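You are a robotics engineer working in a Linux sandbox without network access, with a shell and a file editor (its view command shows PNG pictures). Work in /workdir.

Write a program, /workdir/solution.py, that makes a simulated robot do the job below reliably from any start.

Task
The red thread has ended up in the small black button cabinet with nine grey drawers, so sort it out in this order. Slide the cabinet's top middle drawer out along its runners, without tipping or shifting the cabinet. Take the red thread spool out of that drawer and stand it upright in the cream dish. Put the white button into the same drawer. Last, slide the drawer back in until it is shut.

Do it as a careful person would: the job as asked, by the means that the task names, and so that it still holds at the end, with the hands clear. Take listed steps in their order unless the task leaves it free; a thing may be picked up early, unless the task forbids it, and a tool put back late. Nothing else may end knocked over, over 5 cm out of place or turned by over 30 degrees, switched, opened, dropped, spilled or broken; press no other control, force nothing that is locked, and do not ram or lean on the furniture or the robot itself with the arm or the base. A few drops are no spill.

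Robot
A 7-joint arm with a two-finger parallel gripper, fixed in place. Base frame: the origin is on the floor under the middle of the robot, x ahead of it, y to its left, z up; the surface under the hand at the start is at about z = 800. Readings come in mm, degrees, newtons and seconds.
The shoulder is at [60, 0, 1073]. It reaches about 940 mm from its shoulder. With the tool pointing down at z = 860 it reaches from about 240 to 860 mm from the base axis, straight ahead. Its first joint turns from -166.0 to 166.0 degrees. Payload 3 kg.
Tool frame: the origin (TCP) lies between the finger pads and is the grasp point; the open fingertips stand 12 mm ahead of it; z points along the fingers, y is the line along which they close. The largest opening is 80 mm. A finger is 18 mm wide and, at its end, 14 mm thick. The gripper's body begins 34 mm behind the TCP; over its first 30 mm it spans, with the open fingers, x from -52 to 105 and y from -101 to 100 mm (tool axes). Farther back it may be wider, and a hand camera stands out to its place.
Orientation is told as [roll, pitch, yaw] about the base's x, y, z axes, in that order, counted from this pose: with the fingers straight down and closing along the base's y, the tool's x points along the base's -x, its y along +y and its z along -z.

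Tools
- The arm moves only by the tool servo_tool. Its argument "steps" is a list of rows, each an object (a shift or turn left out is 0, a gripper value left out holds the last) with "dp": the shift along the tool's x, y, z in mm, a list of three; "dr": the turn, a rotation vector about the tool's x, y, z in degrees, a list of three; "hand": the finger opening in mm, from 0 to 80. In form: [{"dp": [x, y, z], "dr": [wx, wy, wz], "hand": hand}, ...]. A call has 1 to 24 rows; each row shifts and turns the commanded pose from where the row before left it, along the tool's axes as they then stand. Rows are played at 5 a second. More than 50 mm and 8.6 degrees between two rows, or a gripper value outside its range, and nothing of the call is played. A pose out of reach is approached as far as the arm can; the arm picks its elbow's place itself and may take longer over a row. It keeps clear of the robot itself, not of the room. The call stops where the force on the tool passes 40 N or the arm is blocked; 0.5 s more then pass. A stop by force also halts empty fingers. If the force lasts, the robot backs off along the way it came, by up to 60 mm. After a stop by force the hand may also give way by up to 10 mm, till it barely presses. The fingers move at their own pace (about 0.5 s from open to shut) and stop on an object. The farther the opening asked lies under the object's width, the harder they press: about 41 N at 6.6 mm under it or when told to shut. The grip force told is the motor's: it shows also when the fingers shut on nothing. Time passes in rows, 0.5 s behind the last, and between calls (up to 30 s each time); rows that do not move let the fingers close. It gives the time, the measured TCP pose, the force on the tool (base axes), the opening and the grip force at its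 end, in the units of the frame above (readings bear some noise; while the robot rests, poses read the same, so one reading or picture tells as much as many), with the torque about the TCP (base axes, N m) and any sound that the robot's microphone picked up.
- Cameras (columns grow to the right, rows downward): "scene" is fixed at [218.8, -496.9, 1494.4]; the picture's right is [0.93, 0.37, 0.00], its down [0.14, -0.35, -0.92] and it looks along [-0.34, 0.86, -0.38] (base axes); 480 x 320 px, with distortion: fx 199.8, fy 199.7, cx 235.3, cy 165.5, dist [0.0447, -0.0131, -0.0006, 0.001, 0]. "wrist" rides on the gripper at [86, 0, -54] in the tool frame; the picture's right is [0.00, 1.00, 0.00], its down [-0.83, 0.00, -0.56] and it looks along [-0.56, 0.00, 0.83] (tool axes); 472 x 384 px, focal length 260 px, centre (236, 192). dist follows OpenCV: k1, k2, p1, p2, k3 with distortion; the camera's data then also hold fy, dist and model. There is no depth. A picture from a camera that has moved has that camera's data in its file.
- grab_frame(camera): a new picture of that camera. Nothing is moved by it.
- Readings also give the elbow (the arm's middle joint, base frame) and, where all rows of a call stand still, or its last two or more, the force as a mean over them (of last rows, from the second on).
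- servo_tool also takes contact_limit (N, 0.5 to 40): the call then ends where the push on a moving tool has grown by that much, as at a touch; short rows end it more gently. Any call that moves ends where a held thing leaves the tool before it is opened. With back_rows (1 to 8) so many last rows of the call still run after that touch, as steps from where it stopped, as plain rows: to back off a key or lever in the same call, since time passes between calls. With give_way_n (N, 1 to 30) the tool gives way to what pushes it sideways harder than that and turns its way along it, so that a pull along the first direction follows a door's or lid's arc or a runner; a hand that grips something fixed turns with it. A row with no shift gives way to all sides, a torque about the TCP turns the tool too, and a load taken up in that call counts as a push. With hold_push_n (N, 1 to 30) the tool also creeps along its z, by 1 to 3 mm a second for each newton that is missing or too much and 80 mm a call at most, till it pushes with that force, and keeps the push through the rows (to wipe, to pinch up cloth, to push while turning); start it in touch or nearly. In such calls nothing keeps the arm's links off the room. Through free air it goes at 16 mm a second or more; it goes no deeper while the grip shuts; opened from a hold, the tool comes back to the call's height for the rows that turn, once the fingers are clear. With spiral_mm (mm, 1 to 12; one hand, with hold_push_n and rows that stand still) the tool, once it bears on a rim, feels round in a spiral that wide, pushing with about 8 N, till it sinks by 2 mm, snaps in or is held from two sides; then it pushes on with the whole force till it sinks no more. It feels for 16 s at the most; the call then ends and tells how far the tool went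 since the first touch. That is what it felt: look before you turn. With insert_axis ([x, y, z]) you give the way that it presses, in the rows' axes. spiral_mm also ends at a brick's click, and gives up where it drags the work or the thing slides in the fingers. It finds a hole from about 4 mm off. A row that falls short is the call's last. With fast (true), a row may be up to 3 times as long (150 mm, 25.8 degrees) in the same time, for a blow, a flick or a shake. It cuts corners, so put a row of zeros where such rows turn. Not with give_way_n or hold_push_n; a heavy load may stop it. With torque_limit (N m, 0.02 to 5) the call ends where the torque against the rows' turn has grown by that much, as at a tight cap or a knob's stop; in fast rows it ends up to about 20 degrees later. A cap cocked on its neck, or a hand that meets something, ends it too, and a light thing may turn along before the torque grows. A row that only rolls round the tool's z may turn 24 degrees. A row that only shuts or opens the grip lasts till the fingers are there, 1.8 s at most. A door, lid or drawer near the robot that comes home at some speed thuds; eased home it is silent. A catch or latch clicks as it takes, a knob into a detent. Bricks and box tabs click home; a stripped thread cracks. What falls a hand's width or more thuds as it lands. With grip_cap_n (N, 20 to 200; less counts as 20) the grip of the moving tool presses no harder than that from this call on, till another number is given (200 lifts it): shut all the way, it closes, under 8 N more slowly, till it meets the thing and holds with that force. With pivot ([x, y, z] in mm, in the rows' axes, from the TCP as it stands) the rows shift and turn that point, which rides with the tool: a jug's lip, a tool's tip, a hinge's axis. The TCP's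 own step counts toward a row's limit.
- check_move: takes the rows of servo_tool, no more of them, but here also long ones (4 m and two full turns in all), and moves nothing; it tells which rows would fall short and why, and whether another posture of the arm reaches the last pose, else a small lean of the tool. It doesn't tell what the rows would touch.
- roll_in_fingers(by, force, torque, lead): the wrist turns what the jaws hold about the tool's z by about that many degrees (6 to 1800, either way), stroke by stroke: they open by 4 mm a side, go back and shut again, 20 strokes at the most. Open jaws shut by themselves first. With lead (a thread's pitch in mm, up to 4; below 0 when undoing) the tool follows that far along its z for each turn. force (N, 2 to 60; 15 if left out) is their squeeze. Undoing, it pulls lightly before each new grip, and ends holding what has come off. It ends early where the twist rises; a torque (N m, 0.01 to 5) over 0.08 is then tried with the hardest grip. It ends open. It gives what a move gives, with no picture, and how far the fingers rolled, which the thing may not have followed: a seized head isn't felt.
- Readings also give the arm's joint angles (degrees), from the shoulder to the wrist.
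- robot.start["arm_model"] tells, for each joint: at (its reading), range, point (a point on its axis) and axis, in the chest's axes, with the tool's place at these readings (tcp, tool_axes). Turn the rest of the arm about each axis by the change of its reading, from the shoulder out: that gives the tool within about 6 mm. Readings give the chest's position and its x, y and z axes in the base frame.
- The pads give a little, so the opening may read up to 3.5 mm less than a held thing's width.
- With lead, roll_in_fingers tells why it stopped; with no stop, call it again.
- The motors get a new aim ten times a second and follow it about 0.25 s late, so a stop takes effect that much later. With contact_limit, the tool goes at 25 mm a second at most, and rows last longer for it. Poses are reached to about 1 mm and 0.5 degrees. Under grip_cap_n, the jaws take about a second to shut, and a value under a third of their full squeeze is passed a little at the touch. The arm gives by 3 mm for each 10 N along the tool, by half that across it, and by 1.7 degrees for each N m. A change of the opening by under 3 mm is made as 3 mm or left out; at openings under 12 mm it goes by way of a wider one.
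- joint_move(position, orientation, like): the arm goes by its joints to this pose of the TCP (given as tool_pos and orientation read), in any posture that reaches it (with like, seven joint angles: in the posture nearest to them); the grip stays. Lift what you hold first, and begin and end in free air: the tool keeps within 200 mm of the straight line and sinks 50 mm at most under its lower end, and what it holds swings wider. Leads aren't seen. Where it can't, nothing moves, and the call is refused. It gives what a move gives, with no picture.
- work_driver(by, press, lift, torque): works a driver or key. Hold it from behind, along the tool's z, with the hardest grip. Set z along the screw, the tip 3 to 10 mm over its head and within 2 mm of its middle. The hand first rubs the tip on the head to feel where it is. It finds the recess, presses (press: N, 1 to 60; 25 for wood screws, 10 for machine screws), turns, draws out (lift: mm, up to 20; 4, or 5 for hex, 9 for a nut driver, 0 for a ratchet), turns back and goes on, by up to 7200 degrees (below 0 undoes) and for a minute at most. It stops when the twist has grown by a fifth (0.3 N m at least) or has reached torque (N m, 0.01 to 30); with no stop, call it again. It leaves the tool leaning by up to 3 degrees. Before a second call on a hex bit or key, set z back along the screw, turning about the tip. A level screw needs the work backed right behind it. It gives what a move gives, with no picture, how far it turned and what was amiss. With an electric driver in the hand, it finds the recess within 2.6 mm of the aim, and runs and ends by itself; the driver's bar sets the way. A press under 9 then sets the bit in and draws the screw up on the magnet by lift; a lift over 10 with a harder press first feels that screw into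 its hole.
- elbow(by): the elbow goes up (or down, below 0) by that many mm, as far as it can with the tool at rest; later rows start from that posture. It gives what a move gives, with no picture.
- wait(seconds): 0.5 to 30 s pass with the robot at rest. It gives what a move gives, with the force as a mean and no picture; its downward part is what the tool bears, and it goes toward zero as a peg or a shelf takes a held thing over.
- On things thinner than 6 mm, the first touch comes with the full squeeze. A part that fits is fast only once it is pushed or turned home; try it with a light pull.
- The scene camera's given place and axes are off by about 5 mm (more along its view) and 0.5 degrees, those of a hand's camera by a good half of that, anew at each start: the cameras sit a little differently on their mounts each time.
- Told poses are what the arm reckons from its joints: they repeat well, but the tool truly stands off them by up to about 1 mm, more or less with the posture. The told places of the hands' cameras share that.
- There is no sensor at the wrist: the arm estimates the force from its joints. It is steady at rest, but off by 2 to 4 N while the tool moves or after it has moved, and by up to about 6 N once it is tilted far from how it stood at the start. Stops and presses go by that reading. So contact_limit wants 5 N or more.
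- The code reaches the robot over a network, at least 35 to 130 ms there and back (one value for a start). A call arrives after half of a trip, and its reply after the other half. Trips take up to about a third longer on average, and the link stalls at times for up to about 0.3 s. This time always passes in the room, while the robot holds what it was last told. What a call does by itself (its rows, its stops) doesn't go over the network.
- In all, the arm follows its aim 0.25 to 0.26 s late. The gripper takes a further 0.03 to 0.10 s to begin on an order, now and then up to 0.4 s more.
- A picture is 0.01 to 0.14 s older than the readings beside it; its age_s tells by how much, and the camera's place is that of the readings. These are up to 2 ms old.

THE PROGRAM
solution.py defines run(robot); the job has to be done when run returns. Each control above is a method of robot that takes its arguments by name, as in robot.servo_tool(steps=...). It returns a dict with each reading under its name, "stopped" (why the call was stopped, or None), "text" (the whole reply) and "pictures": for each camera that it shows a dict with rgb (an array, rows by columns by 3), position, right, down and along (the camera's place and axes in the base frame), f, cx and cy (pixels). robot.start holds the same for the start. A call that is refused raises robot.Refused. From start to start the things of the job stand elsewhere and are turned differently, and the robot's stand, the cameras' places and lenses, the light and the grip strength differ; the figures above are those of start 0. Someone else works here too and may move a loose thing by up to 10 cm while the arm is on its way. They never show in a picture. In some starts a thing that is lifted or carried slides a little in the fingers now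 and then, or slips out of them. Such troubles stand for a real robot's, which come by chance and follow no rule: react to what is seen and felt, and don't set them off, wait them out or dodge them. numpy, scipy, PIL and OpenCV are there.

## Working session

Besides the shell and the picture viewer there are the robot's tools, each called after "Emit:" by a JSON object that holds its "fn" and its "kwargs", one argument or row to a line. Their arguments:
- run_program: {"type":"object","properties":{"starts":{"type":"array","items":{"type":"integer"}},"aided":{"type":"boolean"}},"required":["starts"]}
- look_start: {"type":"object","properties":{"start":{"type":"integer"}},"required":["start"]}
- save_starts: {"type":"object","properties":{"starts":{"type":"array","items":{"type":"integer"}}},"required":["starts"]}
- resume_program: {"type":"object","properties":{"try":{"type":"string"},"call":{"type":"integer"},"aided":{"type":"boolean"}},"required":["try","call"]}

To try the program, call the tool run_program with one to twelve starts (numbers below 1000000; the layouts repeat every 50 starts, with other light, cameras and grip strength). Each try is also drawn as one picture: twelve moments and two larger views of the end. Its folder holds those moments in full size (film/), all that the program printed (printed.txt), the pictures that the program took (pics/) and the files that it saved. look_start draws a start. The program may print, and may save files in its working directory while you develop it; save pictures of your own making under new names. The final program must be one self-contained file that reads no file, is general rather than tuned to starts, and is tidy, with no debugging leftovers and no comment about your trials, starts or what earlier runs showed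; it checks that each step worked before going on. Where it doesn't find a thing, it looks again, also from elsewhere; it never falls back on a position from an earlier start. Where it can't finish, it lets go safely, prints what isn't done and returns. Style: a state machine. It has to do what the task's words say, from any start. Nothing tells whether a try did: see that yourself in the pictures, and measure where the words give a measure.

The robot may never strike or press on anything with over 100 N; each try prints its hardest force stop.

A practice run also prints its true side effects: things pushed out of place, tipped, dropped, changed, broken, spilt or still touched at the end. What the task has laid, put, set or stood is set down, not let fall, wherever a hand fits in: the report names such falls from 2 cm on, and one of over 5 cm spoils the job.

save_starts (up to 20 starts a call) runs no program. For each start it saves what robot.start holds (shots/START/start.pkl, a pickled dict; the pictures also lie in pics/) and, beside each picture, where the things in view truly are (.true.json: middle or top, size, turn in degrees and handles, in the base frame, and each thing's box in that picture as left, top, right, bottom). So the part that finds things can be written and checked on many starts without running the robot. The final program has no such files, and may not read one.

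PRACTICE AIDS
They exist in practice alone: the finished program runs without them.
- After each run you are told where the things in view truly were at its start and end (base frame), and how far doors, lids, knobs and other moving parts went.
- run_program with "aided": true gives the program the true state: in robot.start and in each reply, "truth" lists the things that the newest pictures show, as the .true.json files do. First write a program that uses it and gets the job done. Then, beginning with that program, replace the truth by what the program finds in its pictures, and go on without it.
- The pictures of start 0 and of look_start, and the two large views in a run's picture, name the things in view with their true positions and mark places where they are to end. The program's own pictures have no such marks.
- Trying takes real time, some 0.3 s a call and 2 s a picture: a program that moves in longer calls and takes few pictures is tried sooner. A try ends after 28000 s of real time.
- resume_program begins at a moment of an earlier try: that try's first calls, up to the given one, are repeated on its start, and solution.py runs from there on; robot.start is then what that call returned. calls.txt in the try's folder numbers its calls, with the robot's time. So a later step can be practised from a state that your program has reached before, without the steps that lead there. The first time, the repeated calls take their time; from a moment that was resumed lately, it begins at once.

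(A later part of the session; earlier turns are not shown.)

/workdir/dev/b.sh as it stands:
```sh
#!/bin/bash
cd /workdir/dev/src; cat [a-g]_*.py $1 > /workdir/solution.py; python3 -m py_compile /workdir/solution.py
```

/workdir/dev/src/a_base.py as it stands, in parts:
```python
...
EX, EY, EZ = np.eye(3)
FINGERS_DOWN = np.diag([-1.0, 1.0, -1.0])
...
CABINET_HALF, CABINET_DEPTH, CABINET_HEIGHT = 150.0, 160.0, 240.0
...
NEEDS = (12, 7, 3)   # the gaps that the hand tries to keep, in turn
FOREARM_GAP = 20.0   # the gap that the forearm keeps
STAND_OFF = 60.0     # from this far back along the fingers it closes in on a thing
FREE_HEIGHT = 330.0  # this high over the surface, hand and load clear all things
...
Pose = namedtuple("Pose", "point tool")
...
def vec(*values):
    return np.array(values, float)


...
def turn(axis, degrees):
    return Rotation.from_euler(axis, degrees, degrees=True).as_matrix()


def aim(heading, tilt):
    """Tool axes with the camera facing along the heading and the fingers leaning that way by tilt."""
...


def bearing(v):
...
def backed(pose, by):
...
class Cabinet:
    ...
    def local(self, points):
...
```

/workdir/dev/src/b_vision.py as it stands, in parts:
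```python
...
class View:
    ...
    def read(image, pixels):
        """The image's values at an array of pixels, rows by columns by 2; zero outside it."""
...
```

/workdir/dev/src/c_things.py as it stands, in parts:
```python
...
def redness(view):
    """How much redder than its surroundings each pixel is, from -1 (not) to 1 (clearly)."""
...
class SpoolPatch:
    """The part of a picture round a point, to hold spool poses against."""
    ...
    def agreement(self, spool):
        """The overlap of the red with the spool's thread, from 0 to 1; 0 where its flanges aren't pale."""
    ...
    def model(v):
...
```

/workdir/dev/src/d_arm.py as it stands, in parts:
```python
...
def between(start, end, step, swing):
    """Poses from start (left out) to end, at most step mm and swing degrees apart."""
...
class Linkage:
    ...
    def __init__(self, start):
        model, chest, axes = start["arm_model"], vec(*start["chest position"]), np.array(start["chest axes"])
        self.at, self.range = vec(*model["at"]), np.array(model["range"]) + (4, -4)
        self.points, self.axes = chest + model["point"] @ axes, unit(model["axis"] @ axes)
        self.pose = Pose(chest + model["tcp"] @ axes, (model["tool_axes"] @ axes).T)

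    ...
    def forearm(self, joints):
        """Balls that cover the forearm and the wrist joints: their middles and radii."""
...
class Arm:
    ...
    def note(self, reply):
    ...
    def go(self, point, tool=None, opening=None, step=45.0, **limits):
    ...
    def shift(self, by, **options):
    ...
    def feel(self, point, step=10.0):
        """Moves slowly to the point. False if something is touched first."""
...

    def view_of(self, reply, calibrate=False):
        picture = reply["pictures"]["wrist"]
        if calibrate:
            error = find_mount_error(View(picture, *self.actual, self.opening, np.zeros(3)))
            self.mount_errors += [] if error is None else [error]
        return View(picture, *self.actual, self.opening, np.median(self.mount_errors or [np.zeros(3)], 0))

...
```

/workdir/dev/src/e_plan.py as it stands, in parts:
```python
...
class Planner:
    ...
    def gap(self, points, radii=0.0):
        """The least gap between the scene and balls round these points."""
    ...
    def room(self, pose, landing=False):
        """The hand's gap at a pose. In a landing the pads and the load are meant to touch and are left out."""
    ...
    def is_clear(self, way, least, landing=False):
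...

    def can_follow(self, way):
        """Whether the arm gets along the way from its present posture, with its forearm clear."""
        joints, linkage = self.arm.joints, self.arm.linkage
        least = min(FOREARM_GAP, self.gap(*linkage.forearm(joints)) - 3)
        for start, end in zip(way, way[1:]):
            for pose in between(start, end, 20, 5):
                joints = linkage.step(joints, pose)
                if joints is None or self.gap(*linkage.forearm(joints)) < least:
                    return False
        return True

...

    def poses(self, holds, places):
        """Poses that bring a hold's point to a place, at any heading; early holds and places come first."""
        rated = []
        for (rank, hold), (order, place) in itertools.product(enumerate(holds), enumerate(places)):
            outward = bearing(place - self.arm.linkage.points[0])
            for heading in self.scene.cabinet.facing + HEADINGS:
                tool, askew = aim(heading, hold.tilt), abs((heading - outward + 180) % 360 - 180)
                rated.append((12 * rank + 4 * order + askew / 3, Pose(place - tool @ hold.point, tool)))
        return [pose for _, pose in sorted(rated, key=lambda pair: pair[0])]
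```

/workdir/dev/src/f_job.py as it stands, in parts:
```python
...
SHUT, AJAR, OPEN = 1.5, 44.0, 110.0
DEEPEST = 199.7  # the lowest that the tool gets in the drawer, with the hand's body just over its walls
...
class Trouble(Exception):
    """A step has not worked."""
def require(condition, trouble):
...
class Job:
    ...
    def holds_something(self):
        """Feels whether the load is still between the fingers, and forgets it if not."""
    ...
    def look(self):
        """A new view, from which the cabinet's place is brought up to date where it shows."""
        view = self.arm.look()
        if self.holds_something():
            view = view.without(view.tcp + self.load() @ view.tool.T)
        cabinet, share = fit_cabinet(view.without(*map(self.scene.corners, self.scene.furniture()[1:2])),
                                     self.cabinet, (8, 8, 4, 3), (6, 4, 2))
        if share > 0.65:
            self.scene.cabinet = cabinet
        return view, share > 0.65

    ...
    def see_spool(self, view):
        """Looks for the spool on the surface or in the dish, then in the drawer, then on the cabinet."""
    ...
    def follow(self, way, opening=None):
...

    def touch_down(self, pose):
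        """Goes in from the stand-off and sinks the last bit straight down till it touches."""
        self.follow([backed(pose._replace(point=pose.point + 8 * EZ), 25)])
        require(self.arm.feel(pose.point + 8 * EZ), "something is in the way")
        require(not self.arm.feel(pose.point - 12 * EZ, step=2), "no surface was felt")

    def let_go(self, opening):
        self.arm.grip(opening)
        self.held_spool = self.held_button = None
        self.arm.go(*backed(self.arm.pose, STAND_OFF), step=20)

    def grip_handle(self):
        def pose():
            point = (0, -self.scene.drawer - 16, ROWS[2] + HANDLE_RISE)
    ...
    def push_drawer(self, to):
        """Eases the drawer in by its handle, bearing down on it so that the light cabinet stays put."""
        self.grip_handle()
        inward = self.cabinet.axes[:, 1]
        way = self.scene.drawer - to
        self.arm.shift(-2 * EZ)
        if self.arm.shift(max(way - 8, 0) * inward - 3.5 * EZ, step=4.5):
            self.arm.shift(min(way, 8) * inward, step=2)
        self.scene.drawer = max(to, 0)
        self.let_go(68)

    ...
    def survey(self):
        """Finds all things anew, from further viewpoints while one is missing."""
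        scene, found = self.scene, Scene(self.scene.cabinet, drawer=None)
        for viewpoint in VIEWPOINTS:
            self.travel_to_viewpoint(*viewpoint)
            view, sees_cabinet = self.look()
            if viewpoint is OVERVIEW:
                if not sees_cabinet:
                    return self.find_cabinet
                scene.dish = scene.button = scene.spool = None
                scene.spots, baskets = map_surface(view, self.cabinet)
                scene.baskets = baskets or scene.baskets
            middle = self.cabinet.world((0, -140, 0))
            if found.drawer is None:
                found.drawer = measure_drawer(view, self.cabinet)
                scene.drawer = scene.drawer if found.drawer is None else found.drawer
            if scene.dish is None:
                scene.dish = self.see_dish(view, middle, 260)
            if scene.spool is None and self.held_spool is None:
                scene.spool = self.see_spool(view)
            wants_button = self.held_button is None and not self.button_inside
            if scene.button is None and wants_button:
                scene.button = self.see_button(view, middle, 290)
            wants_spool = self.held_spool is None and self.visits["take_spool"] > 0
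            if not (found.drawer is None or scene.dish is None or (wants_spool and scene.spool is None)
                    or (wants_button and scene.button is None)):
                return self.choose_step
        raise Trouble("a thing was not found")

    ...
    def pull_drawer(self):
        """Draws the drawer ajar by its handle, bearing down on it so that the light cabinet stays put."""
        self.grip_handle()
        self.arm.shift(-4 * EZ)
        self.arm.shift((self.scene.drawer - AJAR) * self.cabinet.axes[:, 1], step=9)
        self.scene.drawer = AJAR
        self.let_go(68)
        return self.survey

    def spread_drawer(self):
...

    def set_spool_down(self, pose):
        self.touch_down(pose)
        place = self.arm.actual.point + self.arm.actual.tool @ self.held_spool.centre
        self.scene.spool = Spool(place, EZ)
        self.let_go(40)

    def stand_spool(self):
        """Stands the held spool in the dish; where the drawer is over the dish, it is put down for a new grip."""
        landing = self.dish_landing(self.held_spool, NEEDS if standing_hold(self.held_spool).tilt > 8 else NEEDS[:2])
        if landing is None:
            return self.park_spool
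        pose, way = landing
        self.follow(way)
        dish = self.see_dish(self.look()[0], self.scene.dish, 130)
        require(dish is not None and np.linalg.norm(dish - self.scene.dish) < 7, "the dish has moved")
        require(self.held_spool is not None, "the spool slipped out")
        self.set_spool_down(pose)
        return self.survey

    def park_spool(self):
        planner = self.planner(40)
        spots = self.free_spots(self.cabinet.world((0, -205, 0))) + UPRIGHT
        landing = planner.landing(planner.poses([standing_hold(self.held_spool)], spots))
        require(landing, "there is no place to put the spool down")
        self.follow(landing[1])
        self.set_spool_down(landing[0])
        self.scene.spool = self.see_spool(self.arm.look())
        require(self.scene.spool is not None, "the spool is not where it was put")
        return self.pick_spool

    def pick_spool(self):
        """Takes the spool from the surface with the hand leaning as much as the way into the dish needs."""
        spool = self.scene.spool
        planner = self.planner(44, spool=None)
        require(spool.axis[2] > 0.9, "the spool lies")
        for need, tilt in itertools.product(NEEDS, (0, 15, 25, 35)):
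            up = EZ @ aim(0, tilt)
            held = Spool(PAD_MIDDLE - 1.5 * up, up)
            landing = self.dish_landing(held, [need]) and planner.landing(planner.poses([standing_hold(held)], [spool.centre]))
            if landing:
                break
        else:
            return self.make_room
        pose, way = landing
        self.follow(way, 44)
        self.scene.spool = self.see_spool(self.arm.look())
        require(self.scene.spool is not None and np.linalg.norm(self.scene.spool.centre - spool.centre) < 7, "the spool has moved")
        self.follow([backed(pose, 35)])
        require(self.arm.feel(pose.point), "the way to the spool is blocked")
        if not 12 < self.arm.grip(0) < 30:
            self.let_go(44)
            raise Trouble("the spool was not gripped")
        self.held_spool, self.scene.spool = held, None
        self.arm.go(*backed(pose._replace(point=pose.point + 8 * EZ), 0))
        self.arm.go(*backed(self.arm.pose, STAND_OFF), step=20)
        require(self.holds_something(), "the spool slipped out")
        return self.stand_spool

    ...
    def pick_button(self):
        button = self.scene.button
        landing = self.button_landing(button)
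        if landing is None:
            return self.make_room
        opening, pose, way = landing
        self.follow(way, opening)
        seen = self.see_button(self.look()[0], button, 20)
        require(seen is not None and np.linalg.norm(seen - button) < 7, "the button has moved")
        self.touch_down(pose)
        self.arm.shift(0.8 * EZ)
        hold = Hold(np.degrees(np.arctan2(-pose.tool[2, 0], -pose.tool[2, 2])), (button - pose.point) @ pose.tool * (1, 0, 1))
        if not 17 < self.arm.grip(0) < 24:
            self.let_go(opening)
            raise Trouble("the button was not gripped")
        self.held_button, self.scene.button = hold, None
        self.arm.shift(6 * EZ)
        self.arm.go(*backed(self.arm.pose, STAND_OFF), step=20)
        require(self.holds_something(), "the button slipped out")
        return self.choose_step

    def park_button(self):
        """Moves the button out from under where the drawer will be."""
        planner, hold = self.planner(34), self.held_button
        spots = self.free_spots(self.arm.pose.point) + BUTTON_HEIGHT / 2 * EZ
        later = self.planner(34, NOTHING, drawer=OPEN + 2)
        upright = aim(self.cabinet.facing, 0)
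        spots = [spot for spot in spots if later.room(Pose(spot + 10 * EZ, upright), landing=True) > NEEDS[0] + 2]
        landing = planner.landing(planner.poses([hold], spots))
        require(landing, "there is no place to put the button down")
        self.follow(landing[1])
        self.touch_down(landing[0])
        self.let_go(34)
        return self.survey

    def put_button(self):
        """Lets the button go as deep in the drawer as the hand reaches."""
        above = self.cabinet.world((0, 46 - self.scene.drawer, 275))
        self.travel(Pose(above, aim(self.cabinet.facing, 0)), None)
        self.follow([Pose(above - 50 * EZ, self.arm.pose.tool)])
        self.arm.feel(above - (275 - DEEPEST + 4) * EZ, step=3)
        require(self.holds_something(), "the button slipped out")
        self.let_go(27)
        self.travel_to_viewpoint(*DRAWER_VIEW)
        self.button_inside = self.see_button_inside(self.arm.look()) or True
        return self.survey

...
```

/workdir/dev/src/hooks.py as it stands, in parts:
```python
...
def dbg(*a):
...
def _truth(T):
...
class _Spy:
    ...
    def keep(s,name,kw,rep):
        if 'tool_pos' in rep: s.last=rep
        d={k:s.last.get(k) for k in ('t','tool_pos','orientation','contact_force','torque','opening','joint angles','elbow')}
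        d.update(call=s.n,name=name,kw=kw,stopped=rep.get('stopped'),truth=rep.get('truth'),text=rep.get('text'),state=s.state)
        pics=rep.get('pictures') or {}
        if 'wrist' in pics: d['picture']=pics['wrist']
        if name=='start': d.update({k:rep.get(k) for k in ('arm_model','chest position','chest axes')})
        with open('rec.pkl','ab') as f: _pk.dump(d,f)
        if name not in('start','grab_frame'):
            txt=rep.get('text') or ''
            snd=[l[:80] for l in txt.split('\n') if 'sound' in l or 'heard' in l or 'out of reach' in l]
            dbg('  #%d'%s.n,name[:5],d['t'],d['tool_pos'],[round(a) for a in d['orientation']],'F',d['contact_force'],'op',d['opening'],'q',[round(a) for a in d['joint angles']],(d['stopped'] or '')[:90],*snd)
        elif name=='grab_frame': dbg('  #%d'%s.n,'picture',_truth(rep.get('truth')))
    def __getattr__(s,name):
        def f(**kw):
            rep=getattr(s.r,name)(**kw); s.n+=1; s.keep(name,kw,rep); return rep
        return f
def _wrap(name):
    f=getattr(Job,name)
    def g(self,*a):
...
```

View /workdir/dev/m.png

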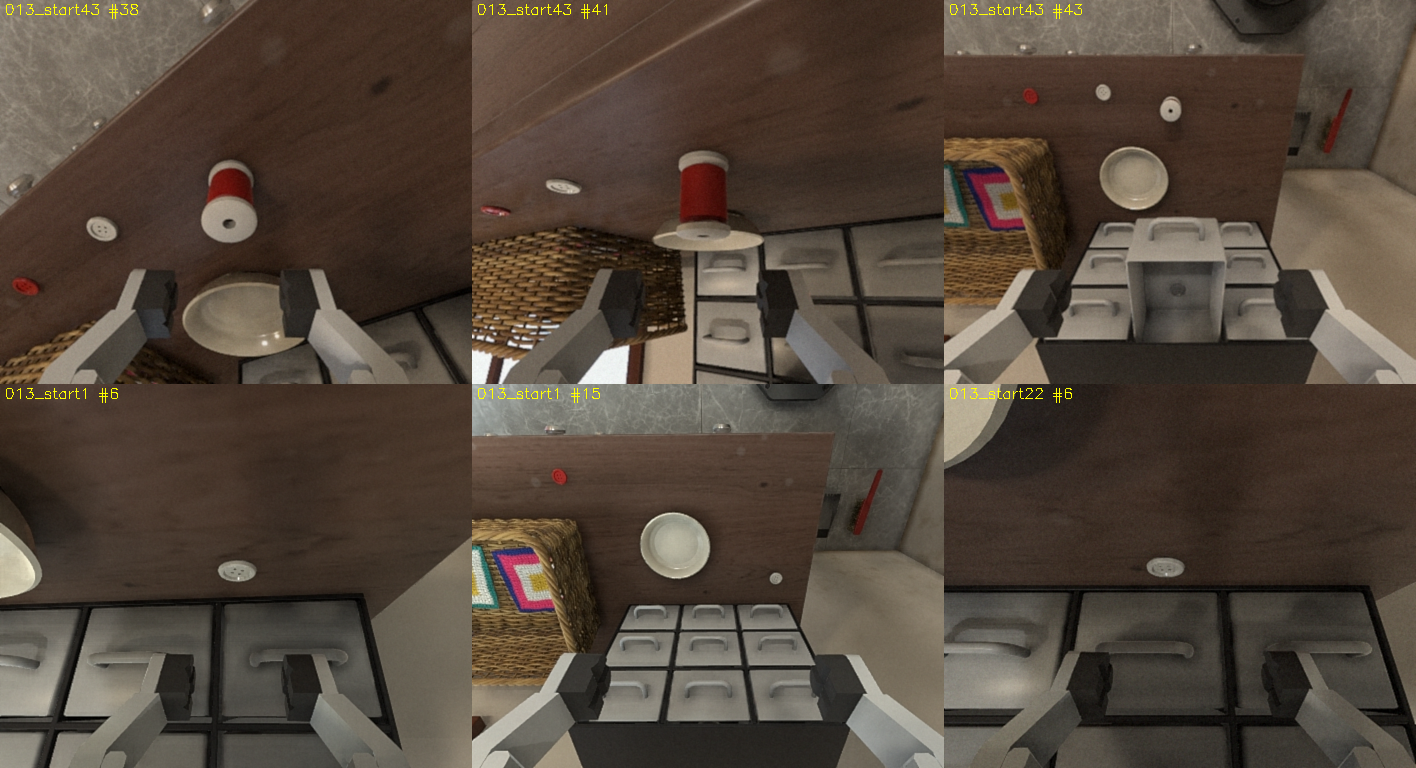

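```bash
cd /workdir; python3 - <<'E'
import re
def sub(path,*pairs):
    s=open(path).read()
    for a,b in zip(pairs[::2],pairs[1::2]):
        assert s.count(a)==1,(a,s.count(a))
        s=s.replace(a,b)
    open(path,'w').write(s)
open('/workdir/dev/sub.py','w').write('''def sub(path,*pairs):
    path='/workdir/dev/src/'+path
    s=open(path).read()
    for a,b in zip(pairs[::2],pairs[1::2]):
        assert s.count(a)==1,(a,s.count(a))
        s=s.replace(a,b)
    open(path,'w').write(s)
def cut(path,start,end,new):
    path='/workdir/dev/src/'+path
    s=open(path).read(); assert s.count(start)==1,start
    a=s.index(start); b=s.index(end,a+1) if end else len(s)
    open(path,'w').write(s[:a]+new+s[b:])
''')
exec(open('/workdir/dev/sub.py').read())
sub('d_arm.py','''        self.at, self.range = vec(*model["at"]), np.array(model["range"]) + (4, -4)
''','''        self.at, self.range = vec(*model["at"]), np.array(model["range"]) + (4, -4)
        self.range[3, 1], self.range[4] = 165, (-120, 120)  # the elbow stays off the body, the wrist doesn't flip
''',
'''    def view_of(''','''    def raise_elbow(self):
        self.note(self.robot.elbow(by=100))

    def view_of(''')
cut('e_plan.py','    def can_follow(','    def poses(','''    def can_follow(self, way, mind_forearm=True):
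        """Whether the arm gets along the way from its present posture without jerks, its forearm clear."""
        joints, linkage = self.arm.joints, self.arm.linkage
        least = min(FOREARM_GAP, self.gap(*linkage.forearm(joints)) - 3)
        for start, end in zip(way, way[1:]):
            for pose in between(start, end, 20, 5):
                before, joints = joints, linkage.step(joints, pose)
                if joints is None or np.abs(joints - before).max() > 30:
                    return False
                if mind_forearm and self.gap(*linkage.forearm(joints)) < least:
                    return False
        return self.gap(*linkage.forearm(joints)) >= least

    def way_to(self, goal, need, then=(), climb=np.inf):
        """The shortest of some plain ways to the goal that keeps this gap and from whose end the arm can go on."""
        start, cabinet = self.arm.pose, self.scene.cabinet
        ends = [(pose.point, self.room(pose) - 1) for pose in (start, goal)]

        def least(point):
            return min(need, *(room + 0.1 * np.linalg.norm(point - end) for end, room in ends))

        def ways_out(pose):
            if cabinet.local(pose.point)[2] > CABINET_HEIGHT:
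                return [[pose]]
            outs = [backed(pose, 90)] + [Pose(pose.point - by * cabinet.axes[:, 1], pose.tool) for by in (60, 130)]
            return [[pose]] + [[pose, out] for out in outs if self.is_clear([pose, out], least)]

        def raised(pose):
            height = min(max(start.point[2], goal.point[2]) + climb, cabinet.foot[2] + FREE_HEIGHT)
            return Pose(vec(*pose.point[:2], max(height, pose.point[2])), aim(bearing(pose.tool[:, 1]) - 90, 0))

        ways = [leave + middle + arrive[::-1] for leave, arrive in itertools.product(ways_out(start), ways_out(goal))
                for middle in ([], [raised(leave[-1])], [raised(arrive[-1])], [raised(leave[-1]), raised(arrive[-1])])]
        ways.sort(key=lambda way: sum(40 + np.linalg.norm(a.point - b.point) for a, b in zip(way, way[1:])))
        return next((way[1:] for way in ways if self.is_clear(way, least) and self.can_follow(way + list(then))), None)

    def landing(self, poses, needs=NEEDS):
        """The first of these poses that has room and can be reached, and the way to its stand-off; or None."""
        def may_do(pose, need):
            above = Pose(vec(*pose.point[:2], pose.point[2] + 250), pose.tool)
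            return (self.room(pose, landing=True) >= need
                    and self.is_clear([pose, backed(pose, STAND_OFF)], lambda _: need, landing=True)
                    and any(self.can_follow([self.arm.pose, *via, pose], False) for via in ([], [above], [backed(pose, 150)])))

        low_down = self.scene.cabinet.local(self.arm.pose.point)[2] < CABINET_HEIGHT
        for need, climb in itertools.product(needs, (40, np.inf) if low_down else (np.inf,)):
            for pose in itertools.islice((pose for pose in poses if may_do(pose, need)), 12):
                way = self.way_to(backed(pose, STAND_OFF), need + 2, [pose], climb)
                if way:
                    return pose, way
        return None

''')
cut('f_job.py','    def touch_down(','    def let_go(','''    def touch_down(self, pose):
        """Goes in from the stand-off and creeps down till it touches. Gives how far over the pose that was."""
        self.follow([backed(pose._replace(point=pose.point + 8 * EZ), 25)])
        for height, step in ((8, 10), (4, 2), (-11, 0.7)):
            if not self.arm.feel(pose.point + height * EZ, step):
                return self.arm.actual.point[2] - pose.point[2]
        raise Trouble("no surface was felt")

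    def back_out(self):
        self.arm.shift(6 * EZ)
        self.arm.go(*backed(self.arm.pose, STAND_OFF - 5), step=20)

''')
sub('f_job.py','''        if self.arm.shift(max(way - 8, 0) * inward - 3.5 * EZ, step=4.5):
            self.arm.shift(min(way, 8) * inward, step=2)''','''        if self.arm.shift(max(way - 7, 0) * inward - 3.5 * EZ, step=4.5):
            self.arm.shift(min(way, 7) * inward, step=0.7)''',
'''        self.scene.drawer = AJAR
        self.let_go(68)
        return self.survey
''','''        before, self.scene.drawer = self.cabinet, AJAR
        self.let_go(68)
        require(self.look()[1] and np.linalg.norm(self.cabinet.foot - before.foot) < 5, "the cabinet came along with the drawer")
        return self.spread_drawer
''',
'''                scene.dish = scene.button = scene.spool = None
''','''                if abs(self.arm.joints[2]) > 15:
                    self.arm.raise_elbow()
                scene.dish = scene.button = scene.spool = None
''',
'''    def set_spool_down(self, pose):
        self.touch_down(pose)
        place''','''    def release_spool(self):
        place''',
'''        self.set_spool_down(pose)
        return self.survey''','''        height = self.touch_down(pose)
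        if abs(height) > 4 and self.visits["stand_spool"] < 4:
            self.back_out()
            raise Trouble("the spool did not meet the floor of the dish")
        self.release_spool()
        return self.survey''',
'''        self.set_spool_down(landing[0])
''','''        self.touch_down(landing[0])
        self.release_spool()
''',
'''        self.scene.spool = self.see_spool(self.arm.look())
        require(self.scene.spool is not None and np.linalg.norm(self.scene.spool.centre - spool.centre) < 7, "the spool has moved")
''','''        view = self.arm.look()
        require(SpoolPatch(view, redness(view), spool.centre).agreement(spool) > 0.55, "the spool has moved")
''',
'''        self.arm.go(*backed(pose._replace(point=pose.point + 8 * EZ), 0))
        self.arm.go(*backed(self.arm.pose, STAND_OFF), step=20)
''','''        self.back_out()
''',
'''        self.arm.shift(6 * EZ)
        self.arm.go(*backed(self.arm.pose, STAND_OFF), step=20)
        require(self.holds_something(), "the button''','''        self.back_out()
        require(self.holds_something(), "the button''',
'''        self.touch_down(pose)
        self.arm.shift(0.8 * EZ)
''','''        self.touch_down(pose._replace(point=pose.point + seen - button))
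        self.arm.shift(0.5 * EZ)
''',
'''EZ, step=3)
        require(self.holds''','''EZ, step=2)
        require(self.holds''',
'''self.follow([Pose(above - 50 * EZ, self.arm.pose.tool)])
''','''self.follow([Pose(above - 50 * EZ, self.arm.pose.tool)])
        self.arm.feel(above - (275 - DEEPEST - 4) * EZ)
''')
sub('hooks.py','''        elif name=='grab_frame': dbg('  #%d'%s.n,'picture',_truth(rep.get('truth')))''','''        elif name=='grab_frame':
            held=[]
            if 10<d['opening']<32:
                R=turn('xyz',d['orientation'])@FINGERS_DOWN
                for t in rep.get('truth') or []:
                    if 'centre' in t and np.linalg.norm(np.array(t['centre'])-d['tool_pos'])<40: held+=['HELD',t['name'],(np.array(t['centre'])-d['tool_pos'])@R,t.get('tilt')]
            dbg('  #%d'%s.n,'picture',_truth(rep.get('truth')),*held)''')
E
dev/b.sh hooks.py; sed -i 's/out.append(.CRASH.)/out.append("CRASH")/' dev/sum.py; python3 dev/t13.py 1 4 5 7 8 16 24 26 34 37 43 44 11 22 49
```

```text
 1 dish [  52. -120.] h-30 t25 room 8 arm 46 n2 q456 [130  21  -3] 0.7s | b [-66. -41.] d0 op34: h-5 t28 room 8 arm 77 n1 q456 [123  24  -5] 0.2s
 4 dish [  77. -120.] h-30 t35 room 11 arm 82 n2 q456 [147  -9 -28] 1.9s | b [-100. -270.] d110 op34: h90 t15 room 16 arm 131 n2 q456 [162  44  23] 2.1s
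 5 dish [ 57. -86.] h-20 t35 room 6 arm 38 n2 q456 [125  31 -17] 1.0s
 7 dish [ 89. -95.] NONE 2.3s
 8 dish [ -5. -96.] h-25 t35 room 11 arm 67 n3 q456 [128  46 -23] 1.7s | b [ -63. -249.] d110 op34: h-30 t0 room 17 arm 151 n1 q456 [147  -2  18] 0.1s
16 dish [  70. -107.] h-30 t35 room 11 arm 31 n2 q456 [130  33 -21] 3.4s | b [  21. -264.] d110 op34: h-30 t0 room 17 arm 116 n1 q456 [146   1  19] 0.1s
24 dish [ 92. -98.] h-30 t35 room 5 arm 74 n2 q456 [136  -1 -21] 0.9s
26 dish [ 101. -131.] h-35 t35 room 8 arm 81 n2 q456 [120  -4 -12] 0.8s | b [  67. -245.] d110 op34: h-35 t0 room 17 arm 72 n1 q456 [124   4  29] 0.1s
34 dish [  33. -102.] h-40 t35 room 5 arm 79 n2 q456 [147 -27 -26] 3.9s | b [ -90. -132.] d110 op34: h-10 t15 room 16 arm 95 n2 q456 [150 -15  -3] 0.1s
37 dish [  77. -159.] h-35 t25 room 12 arm 44 n2 q456 [132  21  -5] 0.9s
43 dish [ 73. -98.] NONE 3.7s | b [ 111. -230.] d110 op34: h-45 t0 room 17 arm 35 n2 q456 [131   4  25] 0.1s
44 dish [  75. -169.] h-40 t25 room 12 arm 91 n2 q456 [142 -11 -10] 1.6s | b [-48. -47.] d0 op34: h-5 t24 room 9 arm 47 n1 q456 [129  30  -2] 0.2s
11 dish [ -80. -123.] h-15 t15 room 14 arm 96 n2 q456 [148  -8   2] 0.2s | b [-121.  -33.] d0 op34: h-20 t31 room 4 arm 77 n1 q456 [129 -62 -26] 0.3s
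22 dish [  47. -175.] h-35 t15 room 14 arm 72 n2 q456 [134   2   8] 0.2s | b [-12. -30.] d0 op60: h0 t31 room 5 arm 26 n1 q456 [116  38  -2] 0.8s
49 dish [ -58. -179.] h-20 t0 room 15 arm 101 n2 q456 [131  -2  29] 0.1s | b [-24. -40.] d0 op80: h5 t31 room 4 arm 51 n1 q456 [110  31   2] 1.5s
```

```bash
cd /workdir && ls && ls dev dev/src runs && wc -l dev/src/* && cat dev/b.sh && cat dev/src/a_base.py
```

```text
__pycache__
dev
pics
runs
shots
solution.py
start0
dev:
b.sh
build.sh
e1.py
e2.py
e3.py
e4.py
e5.py
e6.py
e7.py
geo.py
list.py
m.png
m_scene_0.png
m_scene_16.png
m_scene_32.png
m_wrist_0.png
m_wrist_12.png
m_wrist_24.png
m_wrist_36.png
mont.py
pics.py
rec.py
src
sub.py
sum.py
t1.py
t10.py
t11.py
t12.py
t13.py
t14.py
t15.py
t2.py
t3.py
t4.py
t5.py
t6.py
t7.py
t8.py
t9.py
truth50.py
x1.py
xlib.py

dev/src:
a_base.py
b_vision.py
c_things.py
d_arm.py
e_plan.py
f_job.py
hooks.py

runs:
004_start25
005_start25
006_start0
006_start25
007_start0
007_start1
007_start25
008_start1
008_start10
008_start101
008_start2
008_start3
008_start4
008_start5
008_start51
008_start6
008_start7
008_start8
008_start9
009_start5
010_start25
011_start1
011_start10
011_start12
011_start13
011_start23
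011_start27
011_start35
011_start37
011_start4
011_start45
011_start5
011_start7
012_start3
013_start1
013_start22
013_start27
013_start4
013_start43
013_start9
   84 dev/src/a_base.py
  184 dev/src/b_vision.py
  165 dev/src/c_things.py
  120 dev/src/d_arm.py
  155 dev/src/e_plan.py
  445 dev/src/f_job.py
   65 dev/src/hooks.py
 1218 total
#!/bin/bash
cd /workdir/dev/src; cat [a-g]_*.py $1 > /workdir/solution.py; python3 -m py_compile /workdir/solution.py
import copy
import itertools
from collections import Counter, namedtuple
from dataclasses import dataclass, field, replace

import cv2
import numpy as np
from scipy.optimize import least_squares, minimize
from scipy.spatial.transform import Rotation

EX, EY, EZ = np.eye(3)
FINGERS_DOWN = np.diag([-1.0, 1.0, -1.0])

# Sizes of the things, in mm. Cabinet axes: x to the right, y into it, z up, from the foot of its face.
CABINET_HALF, CABINET_DEPTH, CABINET_HEIGHT = 150.0, 160.0, 240.0
COLUMNS, ROWS = (-98.7, 0.0, 98.7), (39.9, 118.6, 197.3)
FRONT_HALF_WIDTH, FRONT_HALF_HEIGHT, FRONT_SET_BACK = 45.5, 35.5, 1.4
HANDLE_HALF, HANDLE_OUT, HANDLE_RISE = 28.0, 26.0, 5.7
DRAWER_WALL, DRAWER_FLOOR, DRAWER_RIM, DRAWER_TRAVEL = 2.2, 166.7, 232.8, 115.0
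DISH_RADIUS, DISH_HEIGHT, DISH_FLOOR, DISH_FLAT = 55.0, 26.0, 6.5, 31.0
SPOOL_RADIUS, SPOOL_HEIGHT, THREAD_RADIUS, FLANGE = 14.0, 43.0, 12.3, 5.7
BUTTON_RADIUS, BUTTON_HEIGHT = 10.75, 4.0
BASKET_HEIGHT, BASKET_FLARE = 135.0, 22.0
SURFACE_GUESS = 800.0

TOUCH = 5.0          # the push that counts as a touch, in N
NEEDS = (12, 7, 3)   # the gaps that the hand tries to keep, in turn
FOREARM_GAP = 20.0   # the gap that the forearm keeps
STAND_OFF = 60.0     # from this far back along the fingers it closes in on a thing
FREE_HEIGHT = 330.0  # this high over the surface, hand and load clear all things

NOTHING = np.zeros((0, 3))

Pose = namedtuple("Pose", "point tool")
Hold = namedtuple("Hold", "tilt point")
Spool = namedtuple("Spool", "centre axis")
Floor = namedtuple("Floor", "middle reach")


def vec(*values):
    return np.array(values, float)


def unit(v):
    return v / np.maximum(np.linalg.norm(v, axis=-1, keepdims=True), 1e-9)


def turn(axis, degrees):
    return Rotation.from_euler(axis, degrees, degrees=True).as_matrix()


def aim(heading, tilt):
    """Tool axes with the camera facing along the heading and the fingers leaning that way by tilt."""
    return turn("z", heading) @ turn("y", -tilt) @ FINGERS_DOWN


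def bearing(v):
    return np.degrees(np.arctan2(v[1], v[0]))


def backed(pose, by):
    return Pose(pose.point - by * pose.tool[:, 2], pose.tool)


def grid(*axes):
    return np.stack(np.meshgrid(*axes, indexing="ij"), -1).reshape(-1, len(axes))


class Cabinet:
    """The cabinet's place; converts between its axes and the base frame."""

    def __init__(self, x, y, z, yaw):
        self.place = vec(x, y, z, yaw)
        self.foot = vec(x, y, z)
        self.axes = turn("z", yaw)
        self.facing = 90.0 + yaw

    def world(self, points):
        return np.asarray(points, float) @ self.axes.T + self.foot

    def local(self, points):
        return (np.asarray(points, float) - self.foot) @ self.axes
```

```bash
cd /workdir && cat dev/src/b_vision.py
```

```text
# ---------------------------------------------------------------- vision

class View:
    """One picture of the hand camera, whose told place is corrected by the mount's error."""

    def __init__(self, picture, tcp, tool, opening, mount):
        self.rgb = picture["rgb"].astype(np.float32)
        self.grey = cv2.GaussianBlur(self.rgb.mean(2), (0, 0), 0.6)
        self.pale = cv2.GaussianBlur(self.rgb.min(2), (0, 0), 0.6)
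        self.axes = np.array([picture["right"], picture["down"], picture["along"]], float)
        self.position = np.asarray(picture["position"], float) + tool @ mount
        self.focal = picture["f"]
        self.centre = vec(picture["cx"], picture["cy"]) - 0.5
        self.tcp, self.tool, self.opening = tcp, tool, opening
        self.free = np.ones(self.grey.shape, np.uint8)
        for side in (-1, 1):
            pad = grid((-10, 10), side * (opening / 2 + vec(-1, 16)), (-6, 13))
            shank = np.vstack([grid((-11, 11), side * (opening / 2 + vec(7, 17)), (-4,)),
                               grid((-12, 12), side * (opening / 2 + vec(10, 31)), (-21, -32))])
            self.hide(tcp + pad @ tool.T)
            self.hide(tcp + shank @ tool.T)

    def hide(self, corners):
        pixels = np.clip(self.project(corners), -5000, 5000)
        cv2.fillConvexPoly(self.free, cv2.convexHull(pixels.round().astype(np.int32)), 0)

    def without(self, *things):
        """The same view, less the parts that these convex things (arrays of corners) cover."""
        other = copy.copy(self)
        other.free = self.free.copy()
        for corners in things:
            other.hide(corners)
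        return other

    def project(self, points):
        seen = (points - self.position) @ self.axes.T
        return self.focal * seen[..., :2] / np.maximum(seen[..., 2:], 1e-3) + self.centre

    def ray(self, pixels):
        flat = (np.asarray(pixels, float) - self.centre) / self.focal
        return flat @ self.axes[:2] + self.axes[2]

    def at_height(self, pixels, z):
        ray = self.ray(pixels)
        return self.position + ray * (z - self.position[2]) / np.minimum(ray[..., 2:], -1e-6)

    @staticmethod
    def read(image, pixels):
        """The image's values at an array of pixels, rows by columns by 2; zero outside it."""
        return cv2.remap(image, np.clip(pixels, -9, 9999).astype(np.float32), None, cv2.INTER_LINEAR)

    def shows(self, points):
        return self.read(self.free, self.project(points)) > 0


def line_edge(start, end, bright, count=6):
    """Edge samples along a line: each has a point, a tangent and the direction of the brighter side."""
    share = (np.arange(count)[:, None] + 1.0) / (count + 1)
    start, end = np.asarray(start, float), np.asarray(end, float)
    return np.stack(np.broadcast_arrays(start + share * (end - start), unit(end - start), bright), 1)


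def disc_edge(radius, count=48):
    """Edge samples round a bright level disc."""
    angle = np.arange(count) * 2 * np.pi / count
    out = np.stack([np.cos(angle), np.sin(angle), 0 * angle], 1)
    return np.stack([radius * out, np.cross(EZ, out), -out], 1)


def placed(edges, origin, axes=np.eye(3)):
    edges = edges @ axes.T
    edges[:, 0] += origin
    return edges


def edge_profiles(view, edges, reach):
    """For each sample: its pixel, its normal, the steps along that and the relative rise of brightness there."""
    pixel = view.project(edges[:, 0])
    tangent = unit(view.project(edges[:, 0] + 0.1 * edges[:, 1]) - pixel)
    normal = tangent[:, ::-1] * (1, -1)
    normal *= np.sign(np.sum(normal * (view.project(edges[:, 0] + 0.1 * edges[:, 2]) - pixel), 1))[:, None]
    steps = np.arange(-reach - 1, reach + 1.1, 0.5)
    across = pixel[:, None] + steps[:, None] * normal[:, None]
    profile = sum(view.read(view.grey, across + k * tangent[:, None]) for k in (-1, 0, 1)) / 3
    rise = (profile[:, 4:] - profile[:, :-4]) / (profile.mean(1, keepdims=True) + 12)
    return pixel, normal, steps[2:-2], rise


def fit_edges(view, model, guess, spread, reaches=(6, 3, 2), weakest=0.1, masked=True):
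    """Fits model(values) to the picture's edges. Gives the values, the share that agree and how many do."""
    guess, spread = np.asarray(guess, float), np.asarray(spread, float)
    values = guess
    for reach in reaches:
        edges = model(values)
        pixel, normal, steps, rise = edge_profiles(view, edges, reach)
        best = np.argmax(rise * (1 - 0.4 * (steps / reach) ** 2), 1)
        weight = np.maximum(rise, 0) ** 2 * (np.abs(steps - steps[best, None]) < 1.3) + 1e-12
        found = pixel + normal * ((weight @ steps) / weight.sum(1))[:, None]
        seen = np.all((pixel > reach + 1) & (pixel < vec(*view.grey.shape[::-1]) - reach - 2), 1)
        if masked:
            seen &= view.shows(edges[None, :, 0])[0]
        strong = seen & (rise[np.arange(len(best)), best] > weakest)
        if strong.sum() < 6:
            return guess, 0.0, 0

        def misses(trial):
            return np.sum(normal * (view.project(model(trial)[:, 0]) - found), 1)[strong]

        def cost(trial):
            miss = misses(trial) / (reach / 4)
            return np.concatenate([np.sign(miss) * np.sqrt(np.log1p(miss ** 2)), (trial - guess) / spread])

        values = least_squares(cost, values, x_scale=spread, max_nfev=20).x
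    agree = int(np.sum(np.abs(misses(values)) < 1.2))
    return values, agree / seen.sum(), agree


def find_mount_error(view):
    """How far the camera sits from its told place, in tool axes, by the line where pad meets finger."""
    edges, pads, metal = [], [], []
    for side in (-1, 1):
        mirror, out = vec(1, side, 1), view.opening / 2 * EY
        tip, heel, back = (vec((9.5, 8.9, 8.8), (9.5, 9.0, -5.2), (-11, 8.6, -5.2)) + out) * mirror
        edges += [line_edge(tip, heel, side * EY, 10), line_edge(heel, back, side * EY, 10)]
        pads.append((grid((9.5,), (3, 5.5, 8), (-4, 1, 6)) + out) * mirror)
        metal.append((np.vstack([grid((9.5,), (10.2,), (-4, 1, 6)), grid((-6, 0, 6), (10.2,), (-5.2,))]) + out) * mirror)
    edges = np.vstack(edges)
    shifts = np.arange(-8, 8.1, 0.5)
    errors = grid(shifts, shifts, np.arange(-12, 13, 2)) @ view.axes @ view.tool

    def tones(points):
        return np.log(view.read(view.grey, view.project(view.tcp + (points - errors[:, None]) @ view.tool.T)) + 8)

    contrast = np.minimum(*[tones(light).min(1) - tones(dark).max(1) for light, dark in zip(metal, pads)])
    guess = errors[np.argmax(np.minimum(contrast, 0.5) - np.sum((errors / 40) ** 2, 1))]
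    error, share, _ = fit_edges(view, lambda e: placed(edges, view.tcp - view.tool @ e, view.tool),
                                guess, (4, 4, 4), (5, 3, 2), masked=False)
    return error if share > 0.85 else None


def front_edges(column, row):
    corners = [vec(column + a * FRONT_HALF_WIDTH, FRONT_SET_BACK, row + b * FRONT_HALF_HEIGHT)
               for a, b in ((-1, -1), (1, -1), (1, 1), (-1, 1), (-1, -1))]
    return np.vstack([line_edge(a, b, inward) for a, b, inward in zip(corners, corners[1:], (EZ, -EX, -EZ, EX))])


OTHER_FRONTS = np.vstack([front_edges(c, r) for c in COLUMNS for r in ROWS if (c, r) != (COLUMNS[1], ROWS[2])])


def fit_cabinet(view, cabinet, spread, reaches):
    """The cabinet's place by the outlines of the eight drawers that stay shut, and the share that agree."""
    place, share, count = fit_edges(view, lambda p: placed(OTHER_FRONTS, p[:3], turn("z", p[3])),
                                    cabinet.place, spread, reaches, weakest=0.2)
    return Cabinet(*place), share if count >= 40 else 0.0


def search_cabinet(view):
    """Looks for the pattern of nine light fronts on upright planes all round the camera."""
    cell = 5.0
    across, heights = np.arange(-CABINET_HALF, CABINET_HALF + 1, cell), np.arange(0, CABINET_HEIGHT + 1, cell)
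    inside_x = np.clip((FRONT_HALF_WIDTH - np.abs(across[:, None] - COLUMNS).min(1)) / cell, 0, 1)
    inside_z = np.clip((FRONT_HALF_HEIGHT - np.abs(heights[:, None] - ROWS).min(1)) / cell, 0, 1)
    pattern = cv2.GaussianBlur(np.outer(inside_z, inside_x).astype(np.float32), (0, 0), 0.8)
    tone = np.log(view.grey + 15)
    sideways = np.arange(-650, 651, cell)
    looking = np.degrees(np.arctan2(view.axes[2, 1], view.axes[2, 0]))
    hits = []
    for yaw in looking - 90 + np.arange(-70, 71, 7):
        axes = turn("z", yaw)
        plane = sideways[:, None] * axes[:, 0] + heights[:, None, None] * EZ
        for distance in np.arange(100, 720, 8):
            origin = vec(*view.position[:2], SURFACE_GUESS) + distance * axes[:, 1]
            flat = view.read(tone, view.project(origin + plane))
            flat = np.where(flat > 2, flat, tone.mean()).astype(np.float32)
            match = cv2.matchTemplate(flat, pattern, cv2.TM_CCOEFF)[0] / (pattern.size * pattern.std())
            match = np.minimum(cv2.matchTemplate(flat, pattern, cv2.TM_CCOEFF_NORMED)[0], 4 * match)
            best = int(np.argmax(match))
            hits.append((match[best], Cabinet(*(origin + (sideways[best] + CABINET_HALF) * axes[:, 0]), yaw)))
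    hits.sort(key=lambda hit: -hit[0])
    fits = [fit_cabinet(view, cabinet, (20, 20, 5, 8), (5, 4, 3, 2)) for _, cabinet in hits[:5]]
    cabinet, share = max(fits, key=lambda fit: fit[1])
    return cabinet if share > 0.7 else None
```

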